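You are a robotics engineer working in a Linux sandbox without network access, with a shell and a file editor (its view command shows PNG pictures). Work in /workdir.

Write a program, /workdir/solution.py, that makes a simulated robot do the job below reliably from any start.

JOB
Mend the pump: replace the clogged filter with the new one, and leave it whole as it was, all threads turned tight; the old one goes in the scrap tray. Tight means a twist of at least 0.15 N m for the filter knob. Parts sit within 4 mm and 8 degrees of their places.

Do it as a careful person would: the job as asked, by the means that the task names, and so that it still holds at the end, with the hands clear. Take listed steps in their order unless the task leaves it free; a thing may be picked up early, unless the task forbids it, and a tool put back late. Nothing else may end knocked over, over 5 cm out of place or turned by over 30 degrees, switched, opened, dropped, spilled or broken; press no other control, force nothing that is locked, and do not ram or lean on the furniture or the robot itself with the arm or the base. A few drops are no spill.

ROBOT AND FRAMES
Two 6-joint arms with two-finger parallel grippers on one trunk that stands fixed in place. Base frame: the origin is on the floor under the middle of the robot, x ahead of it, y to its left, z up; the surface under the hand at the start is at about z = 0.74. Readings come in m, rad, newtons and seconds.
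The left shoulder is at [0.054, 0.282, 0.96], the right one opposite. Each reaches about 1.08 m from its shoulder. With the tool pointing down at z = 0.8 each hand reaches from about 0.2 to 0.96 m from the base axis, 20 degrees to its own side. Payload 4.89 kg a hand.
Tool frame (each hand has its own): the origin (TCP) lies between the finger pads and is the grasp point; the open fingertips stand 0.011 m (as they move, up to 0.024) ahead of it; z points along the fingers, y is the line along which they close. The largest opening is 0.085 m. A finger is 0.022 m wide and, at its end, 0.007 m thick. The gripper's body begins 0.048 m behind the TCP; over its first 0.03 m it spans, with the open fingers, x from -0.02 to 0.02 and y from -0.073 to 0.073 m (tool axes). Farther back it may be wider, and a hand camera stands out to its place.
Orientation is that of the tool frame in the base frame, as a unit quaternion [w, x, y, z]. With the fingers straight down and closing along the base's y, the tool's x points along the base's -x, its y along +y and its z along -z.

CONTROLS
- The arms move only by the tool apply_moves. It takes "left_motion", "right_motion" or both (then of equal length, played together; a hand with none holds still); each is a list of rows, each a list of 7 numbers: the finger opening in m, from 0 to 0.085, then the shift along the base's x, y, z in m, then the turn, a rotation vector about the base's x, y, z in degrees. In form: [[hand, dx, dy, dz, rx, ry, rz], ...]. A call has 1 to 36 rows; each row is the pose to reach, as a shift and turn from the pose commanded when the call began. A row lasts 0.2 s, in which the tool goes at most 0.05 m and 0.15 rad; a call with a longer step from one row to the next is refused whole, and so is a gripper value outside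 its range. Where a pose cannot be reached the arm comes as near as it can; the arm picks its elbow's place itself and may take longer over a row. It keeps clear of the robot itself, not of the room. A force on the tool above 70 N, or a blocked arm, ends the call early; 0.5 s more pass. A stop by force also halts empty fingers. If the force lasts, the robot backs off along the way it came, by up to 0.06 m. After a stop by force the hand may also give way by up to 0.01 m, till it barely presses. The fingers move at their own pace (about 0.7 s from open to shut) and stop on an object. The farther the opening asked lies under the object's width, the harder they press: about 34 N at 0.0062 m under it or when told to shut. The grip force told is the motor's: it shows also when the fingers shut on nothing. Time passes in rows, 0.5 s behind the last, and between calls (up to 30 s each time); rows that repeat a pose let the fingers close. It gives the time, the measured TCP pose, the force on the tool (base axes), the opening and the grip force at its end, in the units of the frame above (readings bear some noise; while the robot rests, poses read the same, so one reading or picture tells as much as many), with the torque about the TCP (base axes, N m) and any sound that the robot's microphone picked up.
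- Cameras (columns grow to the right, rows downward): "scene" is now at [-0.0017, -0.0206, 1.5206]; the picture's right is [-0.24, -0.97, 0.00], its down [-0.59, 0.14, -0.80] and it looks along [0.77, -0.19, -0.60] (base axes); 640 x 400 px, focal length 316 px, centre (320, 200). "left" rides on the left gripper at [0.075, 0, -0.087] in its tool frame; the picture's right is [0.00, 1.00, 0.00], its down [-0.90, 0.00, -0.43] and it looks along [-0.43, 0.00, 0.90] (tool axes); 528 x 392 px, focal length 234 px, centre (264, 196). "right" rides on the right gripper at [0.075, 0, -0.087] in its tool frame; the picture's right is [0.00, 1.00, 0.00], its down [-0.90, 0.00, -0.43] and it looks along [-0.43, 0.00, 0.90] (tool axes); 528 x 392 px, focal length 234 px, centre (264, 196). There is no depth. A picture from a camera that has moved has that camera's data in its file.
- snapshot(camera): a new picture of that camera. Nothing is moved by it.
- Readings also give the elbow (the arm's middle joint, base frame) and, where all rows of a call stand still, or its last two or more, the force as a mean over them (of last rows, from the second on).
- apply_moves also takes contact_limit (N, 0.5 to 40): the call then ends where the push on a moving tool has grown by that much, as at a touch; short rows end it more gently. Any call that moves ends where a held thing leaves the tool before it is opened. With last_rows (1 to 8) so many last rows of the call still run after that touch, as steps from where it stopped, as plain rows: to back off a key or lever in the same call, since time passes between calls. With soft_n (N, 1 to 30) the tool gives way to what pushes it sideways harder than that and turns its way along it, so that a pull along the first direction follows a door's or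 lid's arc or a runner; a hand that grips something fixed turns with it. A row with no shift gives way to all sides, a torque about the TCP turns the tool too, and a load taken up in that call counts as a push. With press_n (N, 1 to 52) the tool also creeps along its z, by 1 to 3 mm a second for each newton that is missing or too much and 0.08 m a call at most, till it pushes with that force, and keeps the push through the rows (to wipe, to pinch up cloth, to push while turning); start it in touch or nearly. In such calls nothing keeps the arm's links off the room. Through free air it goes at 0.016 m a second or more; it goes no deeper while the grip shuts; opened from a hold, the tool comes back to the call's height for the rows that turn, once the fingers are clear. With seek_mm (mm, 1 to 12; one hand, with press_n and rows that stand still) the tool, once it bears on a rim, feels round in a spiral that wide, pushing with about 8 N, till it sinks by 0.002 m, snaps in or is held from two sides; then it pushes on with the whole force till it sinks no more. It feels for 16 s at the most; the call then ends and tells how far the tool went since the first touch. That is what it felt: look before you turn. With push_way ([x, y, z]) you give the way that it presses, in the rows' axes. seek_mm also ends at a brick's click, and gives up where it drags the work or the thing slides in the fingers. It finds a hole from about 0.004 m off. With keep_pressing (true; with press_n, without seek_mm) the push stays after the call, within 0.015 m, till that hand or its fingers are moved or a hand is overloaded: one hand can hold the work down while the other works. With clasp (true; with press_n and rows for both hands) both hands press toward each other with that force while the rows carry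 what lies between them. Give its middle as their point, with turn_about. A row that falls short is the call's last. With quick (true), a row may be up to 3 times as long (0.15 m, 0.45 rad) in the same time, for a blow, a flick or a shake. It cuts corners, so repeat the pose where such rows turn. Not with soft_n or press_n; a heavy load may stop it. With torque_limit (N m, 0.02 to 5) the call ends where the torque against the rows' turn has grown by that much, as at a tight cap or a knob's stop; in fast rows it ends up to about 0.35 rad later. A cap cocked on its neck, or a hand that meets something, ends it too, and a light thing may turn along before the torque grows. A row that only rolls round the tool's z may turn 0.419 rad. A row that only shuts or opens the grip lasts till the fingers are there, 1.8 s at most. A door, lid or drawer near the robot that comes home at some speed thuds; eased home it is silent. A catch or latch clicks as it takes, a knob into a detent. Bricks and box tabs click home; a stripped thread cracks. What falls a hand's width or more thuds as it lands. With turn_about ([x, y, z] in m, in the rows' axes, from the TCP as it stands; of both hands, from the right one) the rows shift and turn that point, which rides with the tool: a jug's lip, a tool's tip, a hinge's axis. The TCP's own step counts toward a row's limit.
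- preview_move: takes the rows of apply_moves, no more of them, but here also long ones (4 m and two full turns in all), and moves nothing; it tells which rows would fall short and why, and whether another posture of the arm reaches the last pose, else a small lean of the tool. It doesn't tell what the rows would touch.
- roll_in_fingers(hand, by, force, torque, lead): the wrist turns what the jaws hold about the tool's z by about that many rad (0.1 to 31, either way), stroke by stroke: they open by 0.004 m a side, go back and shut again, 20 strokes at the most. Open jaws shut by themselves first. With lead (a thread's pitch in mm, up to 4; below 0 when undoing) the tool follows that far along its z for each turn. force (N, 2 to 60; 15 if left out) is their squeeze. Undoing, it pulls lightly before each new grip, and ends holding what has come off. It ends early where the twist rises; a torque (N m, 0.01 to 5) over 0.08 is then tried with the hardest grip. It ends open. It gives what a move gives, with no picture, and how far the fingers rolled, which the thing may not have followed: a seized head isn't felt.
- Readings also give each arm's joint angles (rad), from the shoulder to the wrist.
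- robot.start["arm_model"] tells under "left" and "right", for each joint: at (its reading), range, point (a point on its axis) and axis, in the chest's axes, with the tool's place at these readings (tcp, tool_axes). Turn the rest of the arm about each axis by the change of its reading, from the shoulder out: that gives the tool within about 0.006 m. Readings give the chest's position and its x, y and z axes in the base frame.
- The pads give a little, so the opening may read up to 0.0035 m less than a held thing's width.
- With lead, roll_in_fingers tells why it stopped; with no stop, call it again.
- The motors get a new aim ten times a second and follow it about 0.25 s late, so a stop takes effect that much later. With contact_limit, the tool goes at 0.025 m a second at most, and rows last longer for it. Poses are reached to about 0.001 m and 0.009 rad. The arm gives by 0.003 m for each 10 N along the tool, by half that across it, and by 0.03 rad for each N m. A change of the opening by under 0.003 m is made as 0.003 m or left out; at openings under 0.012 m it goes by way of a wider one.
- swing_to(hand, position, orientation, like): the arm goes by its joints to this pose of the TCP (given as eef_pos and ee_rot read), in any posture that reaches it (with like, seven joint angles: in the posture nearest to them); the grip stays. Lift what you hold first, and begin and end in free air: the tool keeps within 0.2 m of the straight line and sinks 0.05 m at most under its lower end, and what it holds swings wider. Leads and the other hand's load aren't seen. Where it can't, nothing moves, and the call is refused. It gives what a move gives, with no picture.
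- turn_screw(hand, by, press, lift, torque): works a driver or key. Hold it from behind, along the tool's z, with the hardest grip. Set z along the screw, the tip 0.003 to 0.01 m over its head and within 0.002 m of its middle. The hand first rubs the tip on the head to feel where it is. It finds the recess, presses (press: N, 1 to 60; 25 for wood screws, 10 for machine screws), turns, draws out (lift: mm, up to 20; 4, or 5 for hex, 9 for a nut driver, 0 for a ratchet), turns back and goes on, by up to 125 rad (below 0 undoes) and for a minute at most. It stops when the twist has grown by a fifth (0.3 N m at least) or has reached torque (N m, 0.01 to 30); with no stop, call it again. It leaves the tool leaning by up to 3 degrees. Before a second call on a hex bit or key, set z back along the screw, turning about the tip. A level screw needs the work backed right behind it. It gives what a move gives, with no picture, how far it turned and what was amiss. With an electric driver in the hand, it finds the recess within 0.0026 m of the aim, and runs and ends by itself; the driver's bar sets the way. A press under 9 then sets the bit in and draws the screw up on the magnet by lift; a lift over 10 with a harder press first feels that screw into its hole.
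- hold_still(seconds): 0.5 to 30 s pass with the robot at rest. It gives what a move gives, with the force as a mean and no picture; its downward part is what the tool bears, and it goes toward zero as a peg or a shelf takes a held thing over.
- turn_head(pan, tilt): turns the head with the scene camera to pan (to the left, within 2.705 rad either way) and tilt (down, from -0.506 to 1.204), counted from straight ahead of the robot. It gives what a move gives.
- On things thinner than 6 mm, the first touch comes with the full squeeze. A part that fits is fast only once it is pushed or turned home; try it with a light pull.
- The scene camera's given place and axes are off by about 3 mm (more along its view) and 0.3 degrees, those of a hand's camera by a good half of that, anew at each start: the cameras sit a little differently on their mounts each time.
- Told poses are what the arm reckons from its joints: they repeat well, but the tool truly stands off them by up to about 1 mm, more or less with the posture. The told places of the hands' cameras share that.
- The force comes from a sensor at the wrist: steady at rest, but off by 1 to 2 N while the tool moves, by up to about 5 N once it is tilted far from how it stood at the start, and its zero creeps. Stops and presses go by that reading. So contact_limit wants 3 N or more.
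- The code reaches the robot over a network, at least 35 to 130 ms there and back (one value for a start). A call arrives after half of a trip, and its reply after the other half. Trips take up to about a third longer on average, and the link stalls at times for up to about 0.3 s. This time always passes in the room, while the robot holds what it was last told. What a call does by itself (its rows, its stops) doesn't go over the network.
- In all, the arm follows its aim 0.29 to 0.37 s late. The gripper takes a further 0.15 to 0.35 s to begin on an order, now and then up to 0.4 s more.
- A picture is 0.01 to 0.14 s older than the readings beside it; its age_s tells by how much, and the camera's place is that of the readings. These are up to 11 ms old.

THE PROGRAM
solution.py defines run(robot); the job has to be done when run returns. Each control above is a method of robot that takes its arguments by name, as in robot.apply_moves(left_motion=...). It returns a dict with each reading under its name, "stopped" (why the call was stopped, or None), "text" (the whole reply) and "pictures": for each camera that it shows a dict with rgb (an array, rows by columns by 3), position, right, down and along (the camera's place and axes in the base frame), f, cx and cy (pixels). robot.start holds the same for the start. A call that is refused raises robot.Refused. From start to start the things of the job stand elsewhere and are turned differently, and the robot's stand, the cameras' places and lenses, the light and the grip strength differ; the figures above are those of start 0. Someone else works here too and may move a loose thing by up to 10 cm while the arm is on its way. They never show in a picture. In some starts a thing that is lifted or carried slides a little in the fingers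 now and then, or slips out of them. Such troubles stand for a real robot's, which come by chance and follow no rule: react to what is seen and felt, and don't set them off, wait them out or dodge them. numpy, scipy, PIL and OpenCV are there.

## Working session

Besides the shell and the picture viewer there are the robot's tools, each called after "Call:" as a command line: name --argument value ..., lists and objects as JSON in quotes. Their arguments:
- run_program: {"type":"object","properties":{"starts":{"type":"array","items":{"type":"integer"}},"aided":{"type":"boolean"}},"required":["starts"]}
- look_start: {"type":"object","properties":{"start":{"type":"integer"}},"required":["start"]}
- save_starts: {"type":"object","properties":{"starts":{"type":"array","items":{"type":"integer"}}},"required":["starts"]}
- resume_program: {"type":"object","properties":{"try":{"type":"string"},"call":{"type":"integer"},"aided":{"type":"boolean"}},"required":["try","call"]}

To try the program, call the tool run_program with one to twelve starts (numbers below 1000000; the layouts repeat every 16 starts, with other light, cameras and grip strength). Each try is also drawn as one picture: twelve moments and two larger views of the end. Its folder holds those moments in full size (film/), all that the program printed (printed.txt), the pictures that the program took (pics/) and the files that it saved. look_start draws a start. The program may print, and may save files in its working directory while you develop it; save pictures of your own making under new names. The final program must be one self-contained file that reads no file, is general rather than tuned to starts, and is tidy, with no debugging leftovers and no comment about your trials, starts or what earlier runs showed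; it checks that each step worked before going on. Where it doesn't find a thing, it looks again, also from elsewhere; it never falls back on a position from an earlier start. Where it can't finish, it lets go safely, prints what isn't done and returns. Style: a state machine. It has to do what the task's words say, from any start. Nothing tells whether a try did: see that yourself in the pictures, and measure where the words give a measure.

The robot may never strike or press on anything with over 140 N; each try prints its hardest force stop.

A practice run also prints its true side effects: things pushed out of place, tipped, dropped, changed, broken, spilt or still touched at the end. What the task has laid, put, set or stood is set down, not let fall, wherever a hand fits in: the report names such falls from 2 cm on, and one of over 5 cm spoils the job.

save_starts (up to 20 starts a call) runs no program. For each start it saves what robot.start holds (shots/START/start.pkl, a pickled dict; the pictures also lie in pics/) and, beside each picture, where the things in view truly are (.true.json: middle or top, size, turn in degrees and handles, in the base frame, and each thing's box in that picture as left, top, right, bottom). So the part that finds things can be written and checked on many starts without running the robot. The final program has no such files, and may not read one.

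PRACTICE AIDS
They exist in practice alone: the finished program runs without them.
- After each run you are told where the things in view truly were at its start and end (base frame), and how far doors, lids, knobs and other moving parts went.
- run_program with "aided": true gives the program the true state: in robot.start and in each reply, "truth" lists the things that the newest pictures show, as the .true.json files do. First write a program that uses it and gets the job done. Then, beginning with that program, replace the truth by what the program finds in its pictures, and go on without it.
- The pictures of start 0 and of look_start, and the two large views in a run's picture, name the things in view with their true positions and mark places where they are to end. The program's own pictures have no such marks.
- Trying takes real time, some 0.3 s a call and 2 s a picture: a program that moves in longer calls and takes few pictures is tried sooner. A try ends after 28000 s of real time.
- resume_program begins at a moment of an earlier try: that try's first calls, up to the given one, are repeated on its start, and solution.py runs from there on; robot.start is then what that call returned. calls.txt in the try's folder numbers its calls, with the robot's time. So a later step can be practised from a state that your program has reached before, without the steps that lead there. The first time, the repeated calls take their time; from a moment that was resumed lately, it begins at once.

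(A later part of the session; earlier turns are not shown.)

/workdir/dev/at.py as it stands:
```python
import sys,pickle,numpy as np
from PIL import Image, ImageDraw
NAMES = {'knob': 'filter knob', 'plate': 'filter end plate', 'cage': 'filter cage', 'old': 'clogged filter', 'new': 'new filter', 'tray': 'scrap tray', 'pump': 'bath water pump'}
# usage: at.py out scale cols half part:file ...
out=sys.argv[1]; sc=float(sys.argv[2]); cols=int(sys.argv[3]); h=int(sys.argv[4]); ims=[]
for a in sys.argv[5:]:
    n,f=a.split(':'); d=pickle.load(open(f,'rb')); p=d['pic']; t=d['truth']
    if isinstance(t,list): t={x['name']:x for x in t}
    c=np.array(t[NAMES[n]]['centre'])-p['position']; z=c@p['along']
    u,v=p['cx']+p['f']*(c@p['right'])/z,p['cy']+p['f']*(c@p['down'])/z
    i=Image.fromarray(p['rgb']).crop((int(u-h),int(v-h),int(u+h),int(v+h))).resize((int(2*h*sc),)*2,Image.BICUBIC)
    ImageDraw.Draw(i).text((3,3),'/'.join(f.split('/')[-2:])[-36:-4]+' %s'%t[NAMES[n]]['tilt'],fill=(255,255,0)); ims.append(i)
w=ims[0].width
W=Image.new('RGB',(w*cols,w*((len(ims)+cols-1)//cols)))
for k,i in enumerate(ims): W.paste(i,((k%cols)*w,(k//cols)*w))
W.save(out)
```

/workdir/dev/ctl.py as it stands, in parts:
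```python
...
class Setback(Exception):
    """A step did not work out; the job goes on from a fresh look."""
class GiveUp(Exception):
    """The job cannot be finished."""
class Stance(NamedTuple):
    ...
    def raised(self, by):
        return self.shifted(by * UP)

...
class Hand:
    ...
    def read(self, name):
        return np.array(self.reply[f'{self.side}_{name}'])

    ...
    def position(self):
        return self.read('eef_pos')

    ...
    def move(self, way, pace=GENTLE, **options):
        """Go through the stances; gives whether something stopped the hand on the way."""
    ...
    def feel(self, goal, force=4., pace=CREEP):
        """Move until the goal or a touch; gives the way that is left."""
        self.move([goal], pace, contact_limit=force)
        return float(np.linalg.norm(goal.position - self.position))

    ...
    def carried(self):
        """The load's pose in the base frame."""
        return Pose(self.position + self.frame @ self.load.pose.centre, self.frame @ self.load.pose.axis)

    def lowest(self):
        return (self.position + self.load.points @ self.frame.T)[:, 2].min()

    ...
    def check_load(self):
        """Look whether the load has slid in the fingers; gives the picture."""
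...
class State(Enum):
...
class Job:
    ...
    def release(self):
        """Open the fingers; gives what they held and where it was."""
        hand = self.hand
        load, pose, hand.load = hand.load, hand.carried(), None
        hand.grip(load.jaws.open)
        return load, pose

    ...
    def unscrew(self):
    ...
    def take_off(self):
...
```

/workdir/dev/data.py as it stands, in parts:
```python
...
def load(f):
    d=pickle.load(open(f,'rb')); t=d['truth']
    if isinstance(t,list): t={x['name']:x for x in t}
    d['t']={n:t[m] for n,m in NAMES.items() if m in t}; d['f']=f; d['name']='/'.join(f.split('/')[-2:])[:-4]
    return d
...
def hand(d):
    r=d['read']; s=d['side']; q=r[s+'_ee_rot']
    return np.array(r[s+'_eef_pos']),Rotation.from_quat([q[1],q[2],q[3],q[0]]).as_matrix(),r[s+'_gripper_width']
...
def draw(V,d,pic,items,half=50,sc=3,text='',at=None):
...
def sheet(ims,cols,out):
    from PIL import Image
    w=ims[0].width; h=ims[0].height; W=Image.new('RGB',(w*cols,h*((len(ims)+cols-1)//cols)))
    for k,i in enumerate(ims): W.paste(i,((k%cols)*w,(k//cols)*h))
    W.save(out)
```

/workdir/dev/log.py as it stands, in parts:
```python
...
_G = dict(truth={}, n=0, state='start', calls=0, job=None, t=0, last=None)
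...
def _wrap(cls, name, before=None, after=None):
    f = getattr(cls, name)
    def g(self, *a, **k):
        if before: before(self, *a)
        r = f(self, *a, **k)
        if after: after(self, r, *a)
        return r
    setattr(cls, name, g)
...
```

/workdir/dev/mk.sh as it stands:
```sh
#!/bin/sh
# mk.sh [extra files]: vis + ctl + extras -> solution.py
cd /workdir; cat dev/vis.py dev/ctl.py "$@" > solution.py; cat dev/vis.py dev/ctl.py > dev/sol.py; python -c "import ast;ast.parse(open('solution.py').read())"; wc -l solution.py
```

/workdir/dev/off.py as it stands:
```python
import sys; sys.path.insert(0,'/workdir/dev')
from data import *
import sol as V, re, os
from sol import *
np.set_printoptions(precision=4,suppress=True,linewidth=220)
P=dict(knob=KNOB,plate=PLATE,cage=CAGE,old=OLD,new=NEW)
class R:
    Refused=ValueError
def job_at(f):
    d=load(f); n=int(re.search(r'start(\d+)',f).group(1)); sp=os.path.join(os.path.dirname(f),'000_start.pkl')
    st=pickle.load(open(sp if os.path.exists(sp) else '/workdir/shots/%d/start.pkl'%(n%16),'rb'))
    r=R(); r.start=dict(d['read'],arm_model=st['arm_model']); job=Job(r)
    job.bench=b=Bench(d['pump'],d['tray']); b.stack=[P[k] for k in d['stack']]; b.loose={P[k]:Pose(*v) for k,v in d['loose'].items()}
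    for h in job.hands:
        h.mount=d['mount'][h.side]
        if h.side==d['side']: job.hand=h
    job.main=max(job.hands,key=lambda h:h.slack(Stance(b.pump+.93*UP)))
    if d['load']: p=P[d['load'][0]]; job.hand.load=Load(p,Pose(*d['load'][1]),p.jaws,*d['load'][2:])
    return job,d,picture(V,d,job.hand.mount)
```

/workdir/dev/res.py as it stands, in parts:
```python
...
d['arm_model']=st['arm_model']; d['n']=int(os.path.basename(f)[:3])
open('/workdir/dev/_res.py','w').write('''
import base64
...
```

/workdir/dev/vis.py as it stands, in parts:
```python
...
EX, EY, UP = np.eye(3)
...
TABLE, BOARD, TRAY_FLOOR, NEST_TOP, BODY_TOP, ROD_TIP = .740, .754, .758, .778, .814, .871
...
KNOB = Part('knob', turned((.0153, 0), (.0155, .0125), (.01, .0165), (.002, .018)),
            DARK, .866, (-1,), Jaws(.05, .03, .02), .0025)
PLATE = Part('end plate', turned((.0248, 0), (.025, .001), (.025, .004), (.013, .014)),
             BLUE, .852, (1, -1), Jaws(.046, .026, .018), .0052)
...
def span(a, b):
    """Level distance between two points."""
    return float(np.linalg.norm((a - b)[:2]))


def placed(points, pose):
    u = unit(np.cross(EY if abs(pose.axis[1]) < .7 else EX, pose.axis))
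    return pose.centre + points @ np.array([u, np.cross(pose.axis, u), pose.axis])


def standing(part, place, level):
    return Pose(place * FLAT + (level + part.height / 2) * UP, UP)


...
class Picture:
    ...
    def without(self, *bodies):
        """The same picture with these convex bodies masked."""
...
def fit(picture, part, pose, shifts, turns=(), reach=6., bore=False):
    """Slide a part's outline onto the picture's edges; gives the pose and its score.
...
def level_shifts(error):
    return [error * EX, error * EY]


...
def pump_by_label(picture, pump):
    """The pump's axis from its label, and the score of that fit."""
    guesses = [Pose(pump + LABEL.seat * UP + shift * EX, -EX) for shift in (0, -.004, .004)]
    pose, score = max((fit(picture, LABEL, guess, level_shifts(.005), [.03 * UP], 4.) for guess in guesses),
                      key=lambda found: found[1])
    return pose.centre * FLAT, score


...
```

View /workdir/runs/018_start14/film.png

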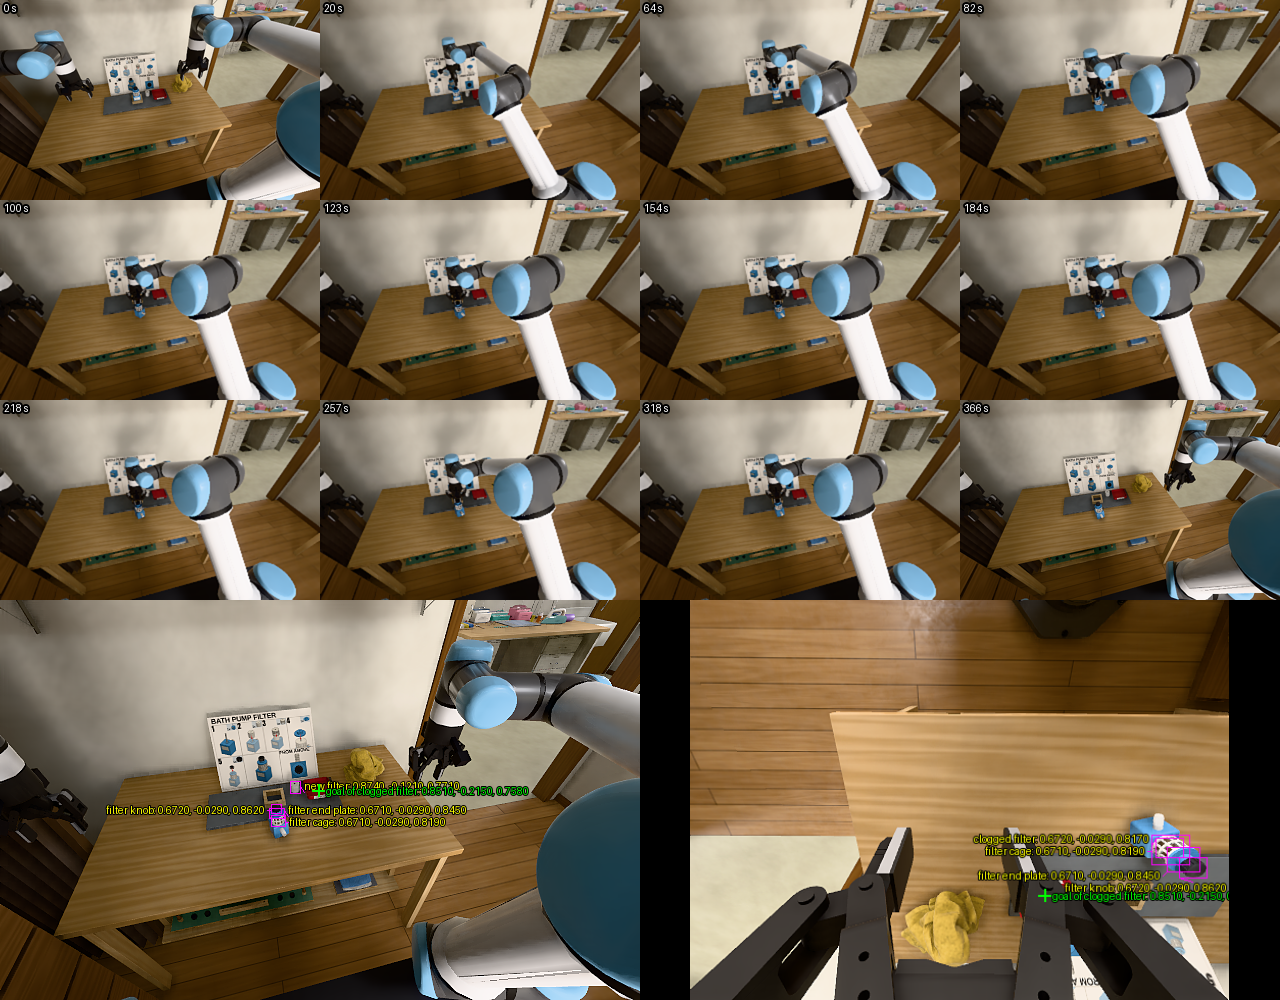

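```bash
cd /workdir && sed -n '/FETCH/,$p' runs/018_start2/printed.txt | head -40 | cut -c1-170; cat > /tmp/t14.py <<'E'
import sys; sys.path.insert(0,'/workdir/dev')
from off import *
for f in sorted(glob.glob('runs/018_*/*take_off.pkl')+glob.glob('runs/018_*/*unscrew.pkl')):
    job,d,pic=job_at(f); p,s=pump_by_label(pic,job.bench.pump); print(f[9:],d['load'] and d['load'][0],'z %.3f'%job.hand.position[2],'%.2f'%s,((p-job.bench.pump)*1e3).round(1), job.hand.read('force'))
E
python /tmp/t14.py
```

```text
FETCH #59 t254 p19 
   sight p20 new 0.96 [0.785 0.14  0.771] [0. 0. 1.] err [1.4 0.5 0. ] tilt 0 next 0.29
   hold new left yaw 0 tilt 0 0.0323 1.8 [  0.0599   0.3705 -18.3995] err [ 1.2  0.8 -0. ] tilt 0
   load p23 shift 0.2   err [ 1.2  0.6 -0.1] tilt 0
PARK #70 t275 p23 new filter
   #72 t294 apply  the force on the tool changed by as much as was  [0.5815, -0.1205, 0.7747] [0.1, -0.3, 0.0]
inspect p24 [] [ 0.731  -0.0305] err [0.  0.5 0. ] tilt 0
FETCH #77 t308 p24 
   sight p25 new 0.93 [ 0.581 -0.12   0.757] [0. 0. 1.] err [ 0.7 -0.2  0. ] tilt 0 next 0.51
   hold new right yaw 0 tilt 0 0.0307 3.6 [ -0.9791   0.1209 -18.8001] err [ 0.2  0.6 -0. ] tilt 0
   #86 t323 apply  the held thing left the tool; the commanded pose [0.5807, -0.1206, 0.7927] [-1.0, 0.6, -0.9]
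Setback: the new filter slipped out of the fingers
RECOVER #86 t323 p27 
inspect p28 [] [ 0.7313 -0.0305] err [0.3 0.5 0. ] tilt 0
SEARCH #91 t331 p28 new filter
   sight p29 new 0.48 [ 0.825 -0.186  0.759] [1.   0.01 0.  ] err [245.  -65.4   2. ] tilt 0 next 0.43
   sight p30 new 0.73 [ 0.581 -0.121  0.757] [0. 0. 1.] err [0.8 0.1 0. ] tilt 0 next 0.63
inspect p31 [] [ 0.7315 -0.0305] err [0.5 0.5 0. ] tilt 0
FETCH #97 t342 p31 
   sight p32 new 0.69 [ 0.581 -0.121  0.757] [0. 0. 1.] err [0.7 0.4 0. ] tilt 0 next 0.34
   hold new right yaw -30 tilt 0 0.0326 4.2 [ -0.8881  -0.0018 -19.0979] err [-0.   0.8  0. ] tilt 0
   load p35 shift 0.2   err [-0.3  0.5  0. ] tilt 0
FIT #107 t356 p35 new filter
   load p36 shift 0.5   err [-0.1  0.4  0.3] tilt 0
   miss new filter [ 0.3 -0.1]
   seated True -3.0
   load p37 shift 0.5   err [-0.6 -0.1  0.1] tilt 0
   miss new filter [0.2 0.3]
   #114 t376 apply  the force on the tool changed by as much as was  [0.7323, -0.0301, 0.8497] [-0.3, 1.1, 0.4]
   seated True -0.5
inspect p38 ['new'] [ 0.7313 -0.0304] err [0.3 0.6 0. ] tilt 0
FETCH #118 t381 p38 
   sight p39 plate 0.97 [0.582 0.059 0.785] [0. 0. 1.] err [-0.2  0.2  0. ] tilt 0 next 0.33
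   hold plate right yaw 0 tilt 0 0.0259 31.1 [ -0.0529   0.0616 -21.5996] err [-0.3  0.6  0. ] tilt 0
   load p42 shift 0.3   err [-0.4  0.3  0.5] tilt 0
   cage hangs True
FIT #128 t396 p42 end plate
   load p43 shift 0.6   err [-0.6  0.2  0.8] tilt 0
   cage hangs True
   miss end plate [-0.1  0.4]
start1/010_unscrew.pkl None z 0.902 0.23 [-5.2 -0.1  0. ] [ 0.3 -0.7 -0.6]
start1/011_unscrew.pkl knob z 0.908 0.27 [-9.5  1.3  0. ] [ 0.1 -0.9 -0.3]
start1/013_take_off.pkl None z 0.881 0.93 [ 0.  -0.2  0. ] [-0.1 -0.4  0.6]
start1/014_take_off.pkl plate z 0.947 0.79 [-0.1 -0.   0. ] [ 0.4 -0.4 -0.9]
start1/017_take_off.pkl None z 0.850 0.98 [-0.   0.4  0. ] [ 0.  -2.7  2.6]
start1/018_take_off.pkl old z 0.917 0.81 [0.1 0.2 0. ] [ 0.  -0.6 -0.5]
start14/010_unscrew.pkl None z 0.896 0.23 [-4.5  2.9  0. ] [-0.4  0.2 -2.9]
start14/011_unscrew.pkl knob z 0.908 0.18 [-5.9  1.7  0. ] [-0.3  0.1 -2.8]
start2/010_unscrew.pkl None z 0.902 0.27 [-4.7  1.7  0. ] [-0.2  0.  -0.4]
start2/011_unscrew.pkl knob z 0.907 0.21 [-6.6  2.1  0. ] [-0.5 -0.2 -0.9]
start2/013_take_off.pkl None z 0.880 0.82 [-0.1  0.3  0. ] [-0.8  0.5 -0.1]
start2/014_take_off.pkl plate z 0.948 0.73 [0.  0.3 0. ] [-0.4  0.3 -1. ]
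start2/017_take_off.pkl None z 0.850 0.94 [-0.3 -0.2  0. ] [-0.6  0.1  2.1]
start2/018_take_off.pkl old z 0.917 0.74 [-0.7 -0.2  0. ] [-0.6  0.1 -0.5]
start3/010_unscrew.pkl None z 0.903 0.22 [-5.   2.4  0. ] [ 0.8 -0.1  0.2]
start3/011_unscrew.pkl knob z 0.908 0.30 [-8.   5.1  0. ] [ 0.5  0.  -0.3]
start3/013_take_off.pkl None z 0.880 0.88 [0.1 0.3 0. ] [ 0.1 -0.1  0.4]
start3/014_take_off.pkl plate z 0.948 0.79 [0.  0.2 0. ] [ 0.7 -0.2 -0.2]
start3/017_take_off.pkl None z 0.851 0.97 [0.2 0.5 0. ] [ 0.2 -0.2  2.9]
start3/018_take_off.pkl old z 0.916 0.82 [ 0.4 -0.   0. ] [ 0.1 -0.2 -0.2]
start5/010_unscrew.pkl None z 0.902 0.22 [-7.3  2.2  0. ] [-0.1 -0.2 -0.6]
start5/011_unscrew.pkl knob z 0.907 0.13 [ 4.2 -1.   0. ] [-0.3  0.1 -1.1]
start5/013_take_off.pkl None z 0.880 0.91 [-0.  -0.2  0. ] [ 0.4 -1.1  0.8]
start5/014_take_off.pkl plate z 0.948 0.71 [0.1 0.1 0. ] [ 0.  -0.4  0.4]
start5/017_take_off.pkl None z 0.850 0.98 [-0.1  0.1  0. ] [ 0.6 -0.9  3. ]
start5/018_take_off.pkl old z 0.916 0.80 [-0.   0.3  0. ] [ 0.2 -0.1 -0.1]
start9/010_unscrew.pkl None z 0.903 0.26 [-7.5  2.2  0. ] [ 0.  -0.8 -0.2]
start9/011_unscrew.pkl knob z 0.908 0.24 [ 6.9 -0.2  0. ] [ 0.2 -0.5 -0.4]
start9/013_take_off.pkl None z 0.881 0.90 [ 0.2 -0.1  0. ] [ 0.4 -0.8  0.2]
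start9/014_take_off.pkl plate z 0.947 0.81 [ 0.2 -0.   0. ] [-0.4 -0.7  0.3]
start9/017_take_off.pkl None z 0.851 0.99 [-0.2  0.2  0. ] [ 0.  -0.4  0.3]
start9/018_take_off.pkl cage z 0.918 0.88 [-0.2  0.2  0. ] [-0.1  0.1 -0.3]
start9/020_take_off.pkl None z 0.851 0.99 [0.1 0.1 0. ] [ 0.4 -0.3  2.8]
start9/021_take_off.pkl old z 0.916 0.81 [-0.  -0.2  0. ] [ 0.  -0.6 -0.5]
```

```bash
cd /workdir && python dev/at.py m1.png 3 5 50 $(for i in 025 026 027 030 032 033 034 035 036 038; do echo new:$(ls runs/018_start2/${i}_*.pkl); done); sed -n 80,92p runs/018_start2/calls.txt
```

```text
80 313.4 s apply_moves
81 316.1 s apply_moves
82 316.2 s snapshot
83 317.8 s apply_moves
84 320.3 s hold_still
85 320.3 s snapshot
86 322.8 s apply_moves
87 324.4 s apply_moves
88 326.0 s apply_moves
89 328.5 s hold_still
90 331.3 s apply_moves
91 331.3 s snapshot
92 333.5 s apply_moves
```

View /workdir/m1.png

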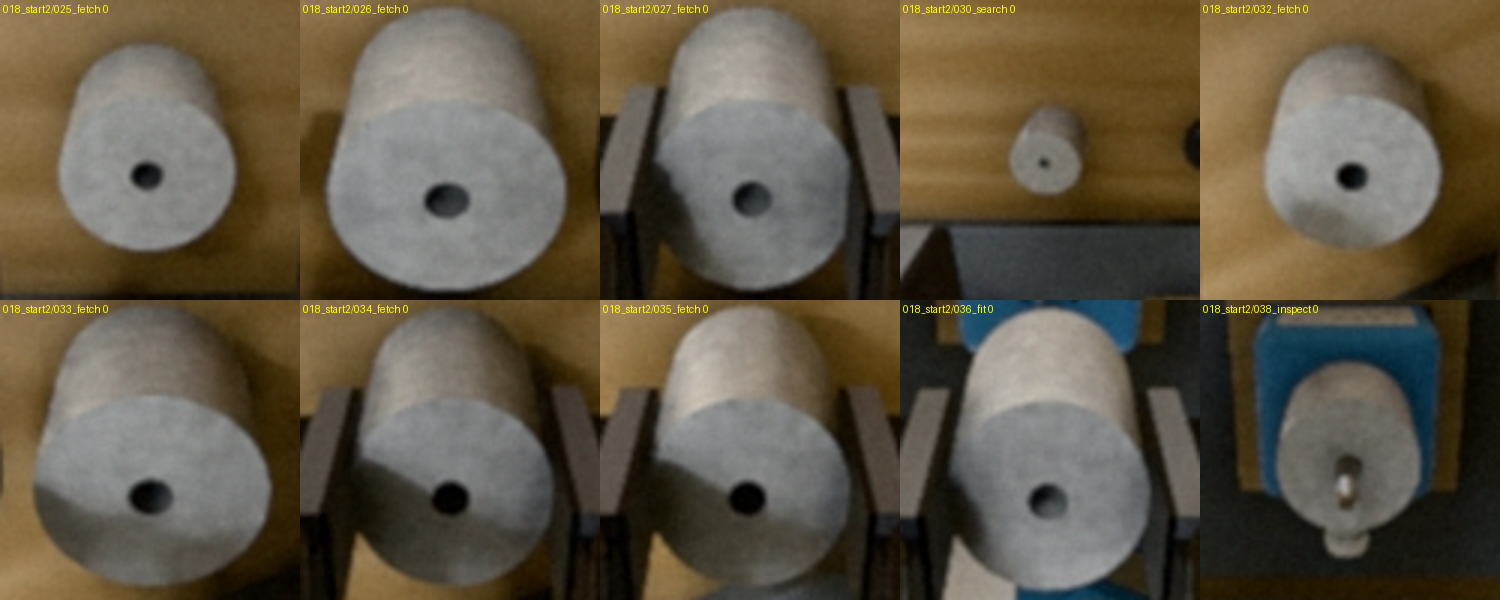

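```bash
cd /workdir && cat > /tmp/t14.py <<'E'
import sys; sys.path.insert(0,'/workdir/dev')
from off import *
ims=[]
for f in sorted(glob.glob('runs/01[38]_*/*unscrew.pkl')):
    job,d,pic=job_at(f); h=job.hand
    if not d['load']: continue
    pic=pic.without(placed(1.1*KNOB.points,h.carried())); pose=standing(PLATE,job.bench.pump,PLATE.seat)
    p,s=fit(pic,PLATE,pose,level_shifts(.0005),reach=3.); print(f[5:],'%.2f'%s,((p.centre-pose.centre)*1e3).round(1),h.lowest()); ims.append(draw(V,d,pic,[(PLATE,p)],60,1.6))
sheet(ims,8,'m1.png')
E
python /tmp/t14.py
```

```text
013_start0/011_unscrew.pkl 0.86 [ 0.6 -0.3  0. ] 0.8806999455268485
013_start9/011_unscrew.pkl 0.80 [ 0.8 -0.2  0. ] 0.8813011854929258
018_start1/011_unscrew.pkl 0.85 [ 0.1 -0.3  0. ] 0.8811990976027875
018_start14/011_unscrew.pkl 0.32 [ 0.4 -0.5  0. ] 0.8815811788938211
018_start2/011_unscrew.pkl 0.84 [ 0.2 -0.3  0. ] 0.8812040340329139
018_start3/011_unscrew.pkl 0.84 [-0.3 -0.8  0. ] 0.8808174496461372
018_start5/011_unscrew.pkl 0.89 [ 0.2 -0.1  0. ] 0.8803445465351161
018_start9/011_unscrew.pkl 0.83 [ 0.5 -0.2  0. ] 0.8809564693912166
```

View /workdir/m1.png

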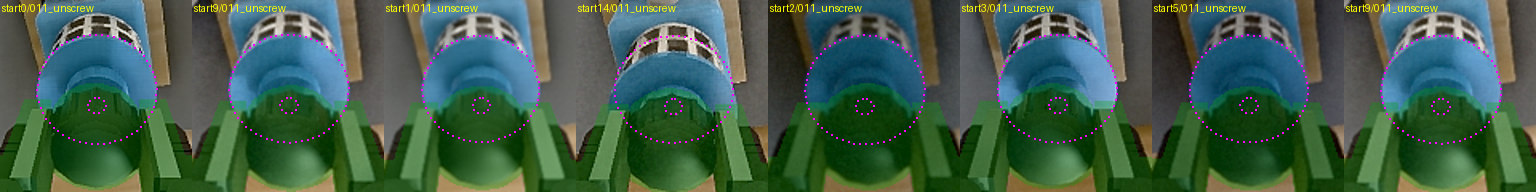

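```bash
cd /workdir && cat > dev/sub.py <<'E'
class F:
    def __init__(s,f): s.f='/workdir/dev/'+f+'.py'; s.s=open(s.f).read()
    def sub(s,a,b):
        assert s.s.count(a)==1,(s.s.count(a),a); s.s=s.s.replace(a,b); return s
    def cut(s,a,b,new):
        i=s.s.index(a); j=s.s.index(b,i); s.s=s.s[:i]+new+s.s[j:]; return s
    def save(s): open(s.f,'w').write(s.s)
E
python - <<'E'
import sys; sys.path.insert(0,'/workdir/dev')
from sub import F
f=F('ctl')
f.cut('    def lift_off_rod(','    def release(','''    def pump_rests(self, picture):
        """Whether the label or the end plate shows where it would with the pump down in its nest."""
        place = self.bench.pump
        pump, score = pump_by_label(picture, place)
        if score > .55 and span(pump, place) < .0025:
            return True
        picture = picture.without(placed(1.1 * self.hand.load.part.points, self.hand.carried()))
        return fit(picture, PLATE, standing(PLATE, place, PLATE.seat), level_shifts(.0005), reach=3.)[1] > .55

    def lift_off_rod(self):
        """Draw the held part straight up; the pump is light, so see first that it does not come along."""
        hand = self.hand
        hand.move([hand.aim.raised(.012)])
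        if not self.pump_rests(hand.check_load()):
            hand.feel(hand.aim.raised(-.016), 5.)
            raise Setback(f'the pump came up with the {self.release()[0].part.name}')
        for _ in range(3):
            rise = ROD_TIP + hand.load.margin - hand.lowest()
            if rise < .002:
                return
            hand.move([hand.aim.raised(rise)])
            hand.check_load()

''')
f.sub('''        state, trouble = State.FIND_PUMP, None
''','''        state, setbacks = State.FIND_PUMP, 0
''').sub('''                state, trouble = State.RECOVER, setback
            if state is State.DONE:
                return
        raise GiveUp(f'too many setbacks, the last: {trouble}')''','''                state, setbacks = State.RECOVER, setbacks + 1
            if state is State.DONE:
                return
            if setbacks > self.MOST_SETBACKS:
                break
        raise GiveUp('too many setbacks')''').sub("    MOST_STEPS = 160\n","    MOST_STEPS, MOST_SETBACKS = 200, 25\n")
f.save()
f=F('log'); f.sub("_run = run\n","_wrap(Job, 'pump_rests', after=lambda j, r, pic: r or print('   PUMP UP p%d' % _G['n']))\n_run = run\n")
f.sub("if (r['stopped'] or heard) and not _G.get('quiet'):","if (r['stopped'] or heard) and not _G.get('quiet'):")
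f.save()
E
dev/mk.sh dev/log.py
```

```text
1355 solution.py
```

Call:
run_program --starts '[14,20,22,23,24,26,27,28,29,31]' --aided true

```text
start 14: the program ran to its end; ended at 567 s after 173 calls; force stops 0; side effects: none; picture: runs/019_start14/film.png
truly, at the start (base frame, m): new filter middle [0.874, -0.121, 0.771], turned 125.0 degrees; filter cage middle [0.831, -0.03, 0.833], turned -90.0 degrees; filter end plate middle [0.831, -0.03, 0.859], turned -90.0 degrees; filter knob middle [0.831, -0.03, 0.875], turned -90.0 degrees; clogged filter middle [0.831, -0.03, 0.831], turned -90.0 degrees; pump scrap top [0.851, -0.215, 0.758], turned -90.0 degrees
truly, at the end (base frame, m): new filter middle [0.83, -0.03, 0.831], turned -133.0 degrees; filter cage middle [0.83, -0.031, 0.833], turned -87.0 degrees; filter end plate middle [0.83, -0.03, 0.859], turned -91.0 degrees; filter knob middle [0.831, -0.03, 0.875], turned -103.0 degrees; clogged filter middle [0.854, -0.217, 0.775], turned -89.0 degrees; pump scrap top [0.851, -0.215, 0.758], turned -90.0 degrees
]
   seated True 0.1
inspect p44 ['new', 'cage', 'plate'] [ 0.8306 -0.0291] err [-0.4  0.9  0. ] tilt 0
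FETCH #141 t398 p44 
   sight p45 knob 0.85 [ 0.68  -0.03   0.749] [0. 0. 1.] err [ 0.2 -0.2  0. ] tilt 0 next 0.49
   hold knob right yaw 0 tilt 0 0.03 38.9 [ -0.7444  -0.1745 -17.0005] err [ 0.1  0.3 -0. ] tilt 0
   load p48 shift 0.4   err [-0.2  0.2 -0.2] tilt 0
FIT #151 t412 p48 knob
   load p49 shift 0.4   err [-0.3 -0.  -0. ] tilt 0
   #156 t426 apply  the force on the tool changed by as much as was  [0.8311, -0.0294, 0.8959] [-0.6, -0.4, 0.3]
TIGHTEN #156 t426 p49 
   #158 t542 roll_  the twist at the wrist rose to the torque asked  [0.8319, -0.0294, 0.8933] [-0.3, -0.3, 0.0]
   tight True yaw -6
inspect p50 ['new', 'cage', 'plate', 'knob'] [ 0.8307 -0.0296] err [-0.3  0.4  0. ] tilt 0
FINISH #170 t560 p50 
   sight p51 old 0.94 [ 0.854 -0.216  0.775] [0. 0. 1.] err [0.2 1.1 0. ] tilt 0 next 0.58
The pump is mended and the clogged filter is in the scrap tray.
END t566 cpu 7

start 20: the program ran to its end; ended at 398 s after 215 calls; force stops 0; side effects: none; picture: runs/019_start20/film.png
truly, at the start (base frame, m): new filter middle [0.837, 0.256, 0.771], turned -136.0 degrees; filter cage middle [0.781, 0.07, 0.833], turned -90.0 degrees; filter end plate middle [0.781, 0.07, 0.859], turned -90.0 degrees; filter knob middle [0.781, 0.07, 0.875], turned -90.0 degrees; clogged filter middle [0.781, 0.07, 0.831], turned -90.0 degrees; pump scrap top [0.801, -0.115, 0.758], turned -90.0 degrees; scrap tray middle [0.801, -0.115, 0.765], turned -90.0 degrees; bath water pump middle [0.795, 0.07, 0.812], turned -90.0 degrees; slate service board middle [0.781, 0.07, 0.759], turned -90.0 degrees
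truly, at the end (base frame, m): new filter middle [0.837, 0.256, 0.771], turned -136.0 degrees; filter cage middle [0.781, 0.07, 0.833], turned -90.0 degrees; filter end plate middle [0.781, 0.07, 0.859], turned -90.0 degrees; filter knob middle [0.632, 0.074, 0.749], turned 66.0 degrees; clogged filter middle [0.78, 0.07, 0.831], turned -90.0 degrees; pump scrap top [0.801, -0.115, 0.758], turned -90.0 degrees
COVER #102 t269 p35 
Setback: the pump was not made out
RECOVER #110 t278 p38 
Setback: the pump was not made out
RECOVER #118 t287 p41 
Setback: the pump was not made out
RECOVER #126 t295 p44 
Setback: the pump was not made out
RECOVER #134 t304 p47 
Setback: the pump was not made out
RECOVER #142 t313 p50 
Setback: the pump was not made out
RECOVER #150 t322 p53 
Setback: the pump was not made out
RECOVER #158 t331 p56 
Setback: the pump was not made out
RECOVER #166 t340 p59 
Setback: the pump was not made out
RECOVER #174 t348 p62 
Setback: the pump was not made out
RECOVER #182 t357 p65 
Setback: the pump was not made out
RECOVER #190 t366 p68 
Setback: the pump was not made out
RECOVER #198 t375 p71 
Setback: the pump was not made out
RECOVER #206 t384 p74 
Setback: the pump was not made out
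Giving up: too many setbacks. Not done: scrapping the clogged filter, fitting the new filter, fitting the cage, fitting the end plate, fitting the knob, tightening the knob.
END t398 cpu 4

start 22: the program ran to its end; ended at 418 s after 215 calls; force stops 0; side effects: none; picture: runs/019_start22/film.png
truly, at the start (base frame, m): new filter middle [0.853, 0.223, 0.771], turned 165.0 degrees; filter cage middle [0.831, 0.02, 0.833], turned -90.0 degrees; filter end plate middle [0.831, 0.02, 0.859], turned -90.0 degrees; filter knob middle [0.831, 0.02, 0.875], turned -90.0 degrees; clogged filter middle [0.831, 0.02, 0.831], turned -90.0 degrees; pump scrap top [0.851, -0.165, 0.758], turned -90.0 degrees; scrap tray middle [0.851, -0.165, 0.765], turned -90.0 degrees; bath water pump middle [0.845, 0.02, 0.812], turned -90.0 degrees
truly, at the end (base frame, m): new filter middle [0.853, 0.223, 0.771], turned 165.0 degrees; filter cage middle [0.831, 0.019, 0.833], turned -89.0 degrees; filter end plate middle [0.831, 0.019, 0.859], turned -89.0 degrees; filter knob middle [0.681, 0.02, 0.749], turned 63.0 degrees; pump scrap top [0.851, -0.165, 0.758], turned -90.0 degrees
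COVER #102 t279 p35 
Setback: the pump was not made out
RECOVER #110 t288 p38 
Setback: the pump was not made out
RECOVER #118 t298 p41 
Setback: the pump was not made out
RECOVER #126 t307 p44 
Setback: the pump was not made out
RECOVER #134 t316 p47 
Setback: the pump was not made out
RECOVER #142 t326 p50 
Setback: the pump was not made out
RECOVER #150 t336 p53 
Setback: the pump was not made out
RECOVER #158 t345 p56 
Setback: the pump was not made out
RECOVER #166 t354 p59 
Setback: the pump was not made out
RECOVER #174 t364 p62 
Setback: the pump was not made out
RECOVER #182 t373 p65 
Setback: the pump was not made out
RECOVER #190 t383 p68 
Setback: the pump was not made out
RECOVER #198 t392 p71 
Setback: the pump was not made out
RECOVER #206 t402 p74 
Setback: the pump was not made out
Giving up: too many setbacks. Not done: scrapping the clogged filter, fitting the new filter, fitting the cage, fitting the end plate, fitting the knob, tightening the knob.
END t418 cpu 4

start 23: the program ran to its end; ended at 391 s after 216 calls; force stops 0; side effects: none; picture: runs/019_start23/film.png
truly, at the start (base frame, m): new filter middle [0.811, 0.199, 0.771], turned -117.0 degrees; filter cage middle [0.781, 0.02, 0.833], turned -90.0 degrees; filter end plate middle [0.781, 0.02, 0.859], turned -90.0 degrees; filter knob middle [0.781, 0.02, 0.875], turned -90.0 degrees; clogged filter middle [0.781, 0.02, 0.831], turned -90.0 degrees; pump scrap top [0.801, -0.165, 0.758], turned -90.0 degrees; scrap tray middle [0.801, -0.165, 0.765], turned -90.0 degrees; bath water pump middle [0.795, 0.02, 0.812], turned -90.0 degrees; slate service board middle [0.781, 0.02, 0.759], turned -90.0 degrees
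truly, at the end (base frame, m): new filter middle [0.811, 0.199, 0.771], turned -117.0 degrees; filter cage middle [0.78, 0.02, 0.833], turned -89.0 degrees; filter end plate middle [0.78, 0.02, 0.859], turned -89.0 degrees; filter knob middle [0.635, 0.021, 0.749], turned 62.0 degrees; clogged filter middle [0.781, 0.02, 0.831], turned -89.0 degrees; pump scrap top [0.801, -0.165, 0.758], turned -90.0 degrees
COVER #103 t263 p35 
Setback: the pump was not made out
RECOVER #111 t272 p38 
Setback: the pump was not made out
RECOVER #119 t280 p41 
Setback: the pump was not made out
RECOVER #127 t289 p44 
Setback: the pump was not made out
RECOVER #135 t298 p47 
Setback: the pump was not made out
RECOVER #143 t306 p50 
Setback: the pump was not made out
RECOVER #151 t315 p53 
Setback: the pump was not made out
RECOVER #159 t324 p56 
Setback: the pump was not made out
RECOVER #167 t332 p59 
Setback: the pump was not made out
RECOVER #175 t341 p62 
Setback: the pump was not made out
RECOVER #183 t350 p65 
Setback: the pump was not made out
RECOVER #191 t358 p68 
Setback: the pump was not made out
RECOVER #199 t367 p71 
Setback: the pump was not made out
RECOVER #207 t376 p74 
Setback: the pump was not made out
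Giving up: too many setbacks. Not done: scrapping the clogged filter, fitting the new filter, fitting the cage, fitting the end plate, fitting the knob, tightening the knob.
END t391 cpu 4

start 24: the program ran to its end; ended at 411 s after 215 calls; force stops 0; side effects: none; picture: runs/019_start24/film.png
truly, at the start (base frame, m): new filter middle [0.894, 0.153, 0.771], turned -143.0 degrees; filter cage middle [0.831, 0.02, 0.833], turned -90.0 degrees; filter end plate middle [0.831, 0.02, 0.859], turned -90.0 degrees; filter knob middle [0.831, 0.02, 0.875], turned -90.0 degrees; clogged filter middle [0.831, 0.02, 0.831], turned -90.0 degrees; pump scrap top [0.851, -0.165, 0.758], turned -90.0 degrees; scrap tray middle [0.851, -0.165, 0.765], turned -90.0 degrees; bath water pump middle [0.845, 0.02, 0.812], turned -90.0 degrees; small yellow t-shirt middle [0.949, -0.401, 0.772], its own corners (two of the hem, then the upper outer ends) [[0.87, -0.406, 0.741], [0.942, -0.397, 0.741], [0.998, -0.499, 0.741], [0.894, -0.324, 0.741]], the middle of its top edge [1.033, -0.423, 0.745], 20% lying open; slate service board middle [0.831, 0.02, 0.759], turned -90.0 degrees
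truly, at the end (base frame, m): new filter middle [0.894, 0.153, 0.771], turned -143.0 degrees; filter cage middle [0.831, 0.02, 0.833], turned -89.0 degrees; filter end plate middle [0.831, 0.02, 0.859], turned -89.0 degrees; filter knob middle [0.682, 0.022, 0.749], turned 63.0 degrees; clogged filter middle [0.831, 0.02, 0.831], turned -89.0 degrees; pump scrap top [0.851, -0.165, 0.758], turned -90.0 degrees
COVER #102 t274 p35 
Setback: the pump was not made out
RECOVER #110 t283 p38 
Setback: the pump was not made out
RECOVER #118 t292 p41 
Setback: the pump was not made out
RECOVER #126 t301 p44 
Setback: the pump was not made out
RECOVER #134 t311 p47 
Setback: the pump was not made out
RECOVER #142 t320 p50 
Setback: the pump was not made out
RECOVER #150 t329 p53 
Setback: the pump was not made out
RECOVER #158 t339 p56 
Setback: the pump was not made out
RECOVER #166 t348 p59 
Setback: the pump was not made out
RECOVER #174 t357 p62 
Setback: the pump was not made out
RECOVER #182 t366 p65 
Setback: the pump was not made out
RECOVER #190 t376 p68 
Setback: the pump was not made out
RECOVER #198 t385 p71 
Setback: the pump was not made out
RECOVER #206 t394 p74 
Setback: the pump was not made out
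Giving up: too many setbacks. Not done: scrapping the clogged filter, fitting the new filter, fitting the cage, fitting the end plate, fitting the knob, tightening the knob.
END t411 cpu 4

start 26: the program ran to its end; ended at 560 s after 169 calls; force stops 0; side effects: none; picture: runs/019_start26/film.png
truly, at the start (base frame, m): new filter middle [0.805, 0.042, 0.771], turned -112.0 degrees; filter cage middle [0.731, -0.03, 0.833], turned -90.0 degrees; filter end plate middle [0.731, -0.03, 0.859], turned -90.0 degrees; filter knob middle [0.731, -0.03, 0.875], turned -90.0 degrees; clogged filter middle [0.731, -0.03, 0.831], turned -90.0 degrees; pump scrap top [0.751, -0.215, 0.758], turned -90.0 degrees; scrap tray middle [0.751, -0.215, 0.765], turned -90.0 degrees; bath water pump middle [0.745, -0.03, 0.812], turned -90.0 degrees; slate service board middle [0.731, -0.03, 0.759], turned -90.0 degrees; small yellow t-shirt middle [0.849, -0.451, 0.772], its own corners (two of the hem, then the upper outer ends) [[0.77, -0.456, 0.741], [0.842, -0.447, 0.741], [0.898, -0.549, 0.741], [0.794, -0.374, 0.741]], the middle of its top edge [0.933, -0.473, 0.745], 20% lying open
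truly, at the end (base frame, m): new filter middle [0.731, -0.03, 0.831], turned -20.0 degrees; filter cage middle [0.731, -0.03, 0.833], turned -91.0 degrees; filter end plate middle [0.731, -0.03, 0.859], turned -91.0 degrees; filter knob middle [0.731, -0.03, 0.875], turned -98.0 degrees; clogged filter middle [0.756, -0.216, 0.775], turned -90.0 degrees; pump scrap top [0.751, -0.215, 0.758], turned -90.0 degrees
.8]
   seated True -0.1
inspect p44 ['new', 'cage', 'plate'] [ 0.7304 -0.0295] err [0.4 0.5 0. ] tilt 0
FETCH #137 t394 p44 
   sight p45 knob 0.88 [ 0.581 -0.029  0.749] [0. 0. 1.] err [ 0.  -0.1  0. ] tilt 0 next 0.53
   hold knob right yaw 0 tilt 0 0.0301 37.2 [  0.1567   0.0099 -16.5   ] err [0.5 0.1 0. ] tilt 0
   load p48 shift 0.3   err [ 0.2 -0.3 -0.5] tilt 0
FIT #147 t408 p48 knob
   load p49 shift 0.9   err [ 0.6 -0.1 -0.3] tilt 0
   #152 t422 apply  the force on the tool changed by as much as was  [0.7305, -0.0301, 0.8954] [0.8, 0.0, 0.5]
TIGHTEN #152 t422 p49 
   #154 t535 roll_  the twist at the wrist rose to the torque asked  [0.7312, -0.0302, 0.8922] [0.5, -0.2, -0.2]
   tight True yaw -6
inspect p50 ['new', 'cage', 'plate', 'knob'] [ 0.7307 -0.0296] err [-0.3  0.4  0. ] tilt 0
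FINISH #166 t553 p50 
   sight p51 old 0.95 [ 0.756 -0.214  0.775] [0. 0. 1.] err [-0.5  1.6  0. ] tilt 0 next 0.62
The pump is mended and the clogged filter is in the scrap tray.
END t560 cpu 7

start 27: the program ran to its end; ended at 410 s after 215 calls; force stops 0; side effects: none; picture: runs/019_start27/film.png
truly, at the start (base frame, m): new filter middle [0.852, 0.291, 0.771], turned -99.0 degrees; filter cage middle [0.781, 0.12, 0.833], turned -90.0 degrees; filter end plate middle [0.781, 0.12, 0.859], turned -90.0 degrees; filter knob middle [0.781, 0.12, 0.875], turned -90.0 degrees; pump scrap top [0.801, -0.065, 0.758], turned -90.0 degrees; bath water pump middle [0.795, 0.12, 0.812], turned -90.0 degrees; slate service board middle [0.781, 0.12, 0.759], turned -90.0 degrees
truly, at the end (base frame, m): new filter middle [0.852, 0.291, 0.771], turned -99.0 degrees; filter cage middle [0.781, 0.12, 0.833], turned -89.0 degrees; filter end plate middle [0.781, 0.12, 0.859], turned -89.0 degrees; filter knob middle [0.631, 0.121, 0.749], turned 70.0 degrees; clogged filter middle [0.781, 0.12, 0.831], turned -89.0 degrees; pump scrap top [0.801, -0.065, 0.758], turned -90.0 degrees
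COVER #102 t276 p35 
Setback: the pump was not made out
RECOVER #110 t285 p38 
Setback: the pump was not made out
RECOVER #118 t294 p41 
Setback: the pump was not made out
RECOVER #126 t304 p44 
Setback: the pump was not made out
RECOVER #134 t313 p47 
Setback: the pump was not made out
RECOVER #142 t322 p50 
Setback: the pump was not made out
RECOVER #150 t331 p53 
Setback: the pump was not made out
RECOVER #158 t340 p56 
Setback: the pump was not made out
RECOVER #166 t349 p59 
Setback: the pump was not made out
RECOVER #174 t358 p62 
Setback: the pump was not made out
RECOVER #182 t367 p65 
Setback: the pump was not made out
RECOVER #190 t377 p68 
Setback: the pump was not made out
RECOVER #198 t386 p71 
Setback: the pump was not made out
RECOVER #206 t395 p74 
Setback: the pump was not made out
Giving up: too many setbacks. Not done: scrapping the clogged filter, fitting the new filter, fitting the cage, fitting the end plate, fitting the knob, tightening the knob.
END t410 cpu 4

start 28: the program ran to its end; ended at 413 s after 216 calls; force stops 0; side effects: none; picture: runs/019_start28/film.png
truly, at the start (base frame, m): new filter middle [0.858, 0.143, 0.771], turned -100.0 degrees; filter cage middle [0.781, 0.02, 0.833], turned -90.0 degrees; filter end plate middle [0.781, 0.02, 0.859], turned -90.0 degrees; filter knob middle [0.781, 0.02, 0.875], turned -90.0 degrees; clogged filter middle [0.781, 0.02, 0.831], turned -90.0 degrees; pump scrap top [0.801, -0.165, 0.758], turned -90.0 degrees
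truly, at the end (base frame, m): new filter middle [0.858, 0.143, 0.771], turned -100.0 degrees; filter cage middle [0.78, 0.02, 0.833], turned -89.0 degrees; filter end plate middle [0.78, 0.02, 0.859], turned -89.0 degrees; filter knob middle [0.632, 0.021, 0.749], turned 61.0 degrees; clogged filter middle [0.781, 0.02, 0.831], turned -89.0 degrees; pump scrap top [0.801, -0.165, 0.758], turned -90.0 degrees
COVER #103 t278 p35 
Setback: the pump was not made out
RECOVER #111 t287 p38 
Setback: the pump was not made out
RECOVER #119 t296 p41 
Setback: the pump was not made out
RECOVER #127 t305 p44 
Setback: the pump was not made out
RECOVER #135 t314 p47 
Setback: the pump was not made out
RECOVER #143 t324 p50 
Setback: the pump was not made out
RECOVER #151 t333 p53 
Setback: the pump was not made out
RECOVER #159 t342 p56 
Setback: the pump was not made out
RECOVER #167 t351 p59 
Setback: the pump was not made out
RECOVER #175 t360 p62 
Setback: the pump was not made out
RECOVER #183 t369 p65 
Setback: the pump was not made out
RECOVER #191 t379 p68 
Setback: the pump was not made out
RECOVER #199 t388 p71 
Setback: the pump was not made out
RECOVER #207 t397 p74 
Setback: the pump was not made out
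Giving up: too many setbacks. Not done: scrapping the clogged filter, fitting the new filter, fitting the cage, fitting the end plate, fitting the knob, tightening the knob.
END t412 cpu 4

start 29: the program ran to its end; ended at 578 s after 160 calls; force stops 0; side effects: none; picture: runs/019_start29/film.png
truly, at the start (base frame, m): new filter middle [0.838, 0.16, 0.771], turned -4.0 degrees; filter cage middle [0.781, -0.03, 0.833], turned -90.0 degrees; filter end plate middle [0.781, -0.03, 0.859], turned -90.0 degrees; filter knob middle [0.781, -0.03, 0.875], turned -90.0 degrees; clogged filter middle [0.781, -0.03, 0.831], turned -90.0 degrees; pump scrap top [0.801, -0.215, 0.758], turned -90.0 degrees; scrap tray middle [0.801, -0.215, 0.765], turned -90.0 degrees; bath water pump middle [0.795, -0.03, 0.812], turned -90.0 degrees
truly, at the end (base frame, m): new filter middle [0.781, -0.03, 0.831], turned -5.0 degrees; filter cage middle [0.781, -0.03, 0.833], turned -90.0 degrees; filter end plate middle [0.781, -0.03, 0.859], turned -90.0 degrees; filter knob middle [0.781, -0.03, 0.875], turned -104.0 degrees; clogged filter middle [0.805, -0.216, 0.775], turned -89.0 degrees; pump scrap top [0.801, -0.215, 0.758], turned -90.0 degrees
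.0, 0.1, 0.4]
   seated True -0.2
inspect p39 ['new', 'cage', 'plate'] [ 0.7803 -0.0299] err [0.3 0.1 0. ] tilt 0
FETCH #129 t406 p39 
   sight p40 knob 0.88 [ 0.632 -0.03   0.749] [0. 0. 1.] err [-0.4 -0.1  0. ] tilt 0 next 0.54
   hold knob right yaw 0 tilt 0 0.0299 46.4 [  0.2384  -0.2054 -17.1998] err [0.  0.4 0. ] tilt 0
   load p43 shift 0.4   err [0.  0.2 0.6] tilt 0
FIT #139 t421 p43 knob
   load p44 shift 0.8   err [ 0.1  0.1 -0.4] tilt 0
   #144 t436 apply  the force on the tool changed by as much as was  [0.7805, -0.0301, 0.8959] [0.4, 0.6, 1.2]
TIGHTEN #144 t436 p44 
   #146 t552 roll_  the twist at the wrist rose to the torque asked  [0.7812, -0.03, 0.8909] [0.2, 0.0, 0.3]
   tight True yaw -3
inspect p45 ['new', 'cage', 'plate', 'knob'] [ 0.7807 -0.0301] err [-0.3 -0.1  0. ] tilt 0
FINISH #157 t571 p45 
   sight p46 old 0.94 [ 0.805 -0.216  0.775] [0. 0. 1.] err [-0. -0.  0.] tilt 0 next 0.59
The pump is mended and the clogged filter is in the scrap tray.
END t578 cpu 7

start 31: the program ran to its end; ended at 411 s after 209 calls; force stops 0; side effects: none; picture: runs/019_start31/film.png
truly, at the start (base frame, m): new filter middle [0.743, 0.13, 0.771], turned 152.0 degrees; filter cage middle [0.731, 0.02, 0.833], turned -90.0 degrees; filter end plate middle [0.731, 0.02, 0.859], turned -90.0 degrees; filter knob middle [0.731, 0.02, 0.875], turned -90.0 degrees; clogged filter middle [0.731, 0.02, 0.831], turned -90.0 degrees; pump scrap top [0.751, -0.165, 0.758], turned -90.0 degrees; scrap tray middle [0.751, -0.165, 0.765], turned -90.0 degrees; bath water pump middle [0.745, 0.02, 0.812], turned -90.0 degrees; slate service board middle [0.731, 0.02, 0.759], turned -90.0 degrees
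truly, at the end (base frame, m): new filter middle [0.743, 0.13, 0.771], turned 152.0 degrees; filter cage middle [0.731, 0.019, 0.833], turned -89.0 degrees; filter end plate middle [0.731, 0.019, 0.859], turned -89.0 degrees; filter knob middle [0.58, 0.022, 0.749], turned 54.0 degrees; clogged filter middle [0.731, 0.019, 0.831], turned -89.0 degrees; pump scrap top [0.751, -0.165, 0.758], turned -90.0 degrees
ECOVER #96 t274 p32 
Setback: the pump was not made out
RECOVER #104 t283 p35 
Setback: the pump was not made out
RECOVER #112 t292 p38 
Setback: the pump was not made out
RECOVER #120 t302 p41 
Setback: the pump was not made out
RECOVER #128 t311 p44 
Setback: the pump was not made out
RECOVER #136 t320 p47 
Setback: the pump was not made out
RECOVER #144 t330 p50 
Setback: the pump was not made out
RECOVER #152 t339 p53 
Setback: the pump was not made out
RECOVER #160 t348 p56 
Setback: the pump was not made out
RECOVER #168 t358 p59 
Setback: the pump was not made out
RECOVER #176 t367 p62 
Setback: the pump was not made out
RECOVER #184 t376 p65 
Setback: the pump was not made out
RECOVER #192 t386 p68 
Setback: the pump was not made out
RECOVER #200 t395 p71 
Setback: the pump was not made out
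Giving up: too many setbacks. Not done: scrapping the clogged filter, fitting the new filter, fitting the cage, fitting the end plate, fitting the knob, tightening the knob.
END t411 cpu 4
```

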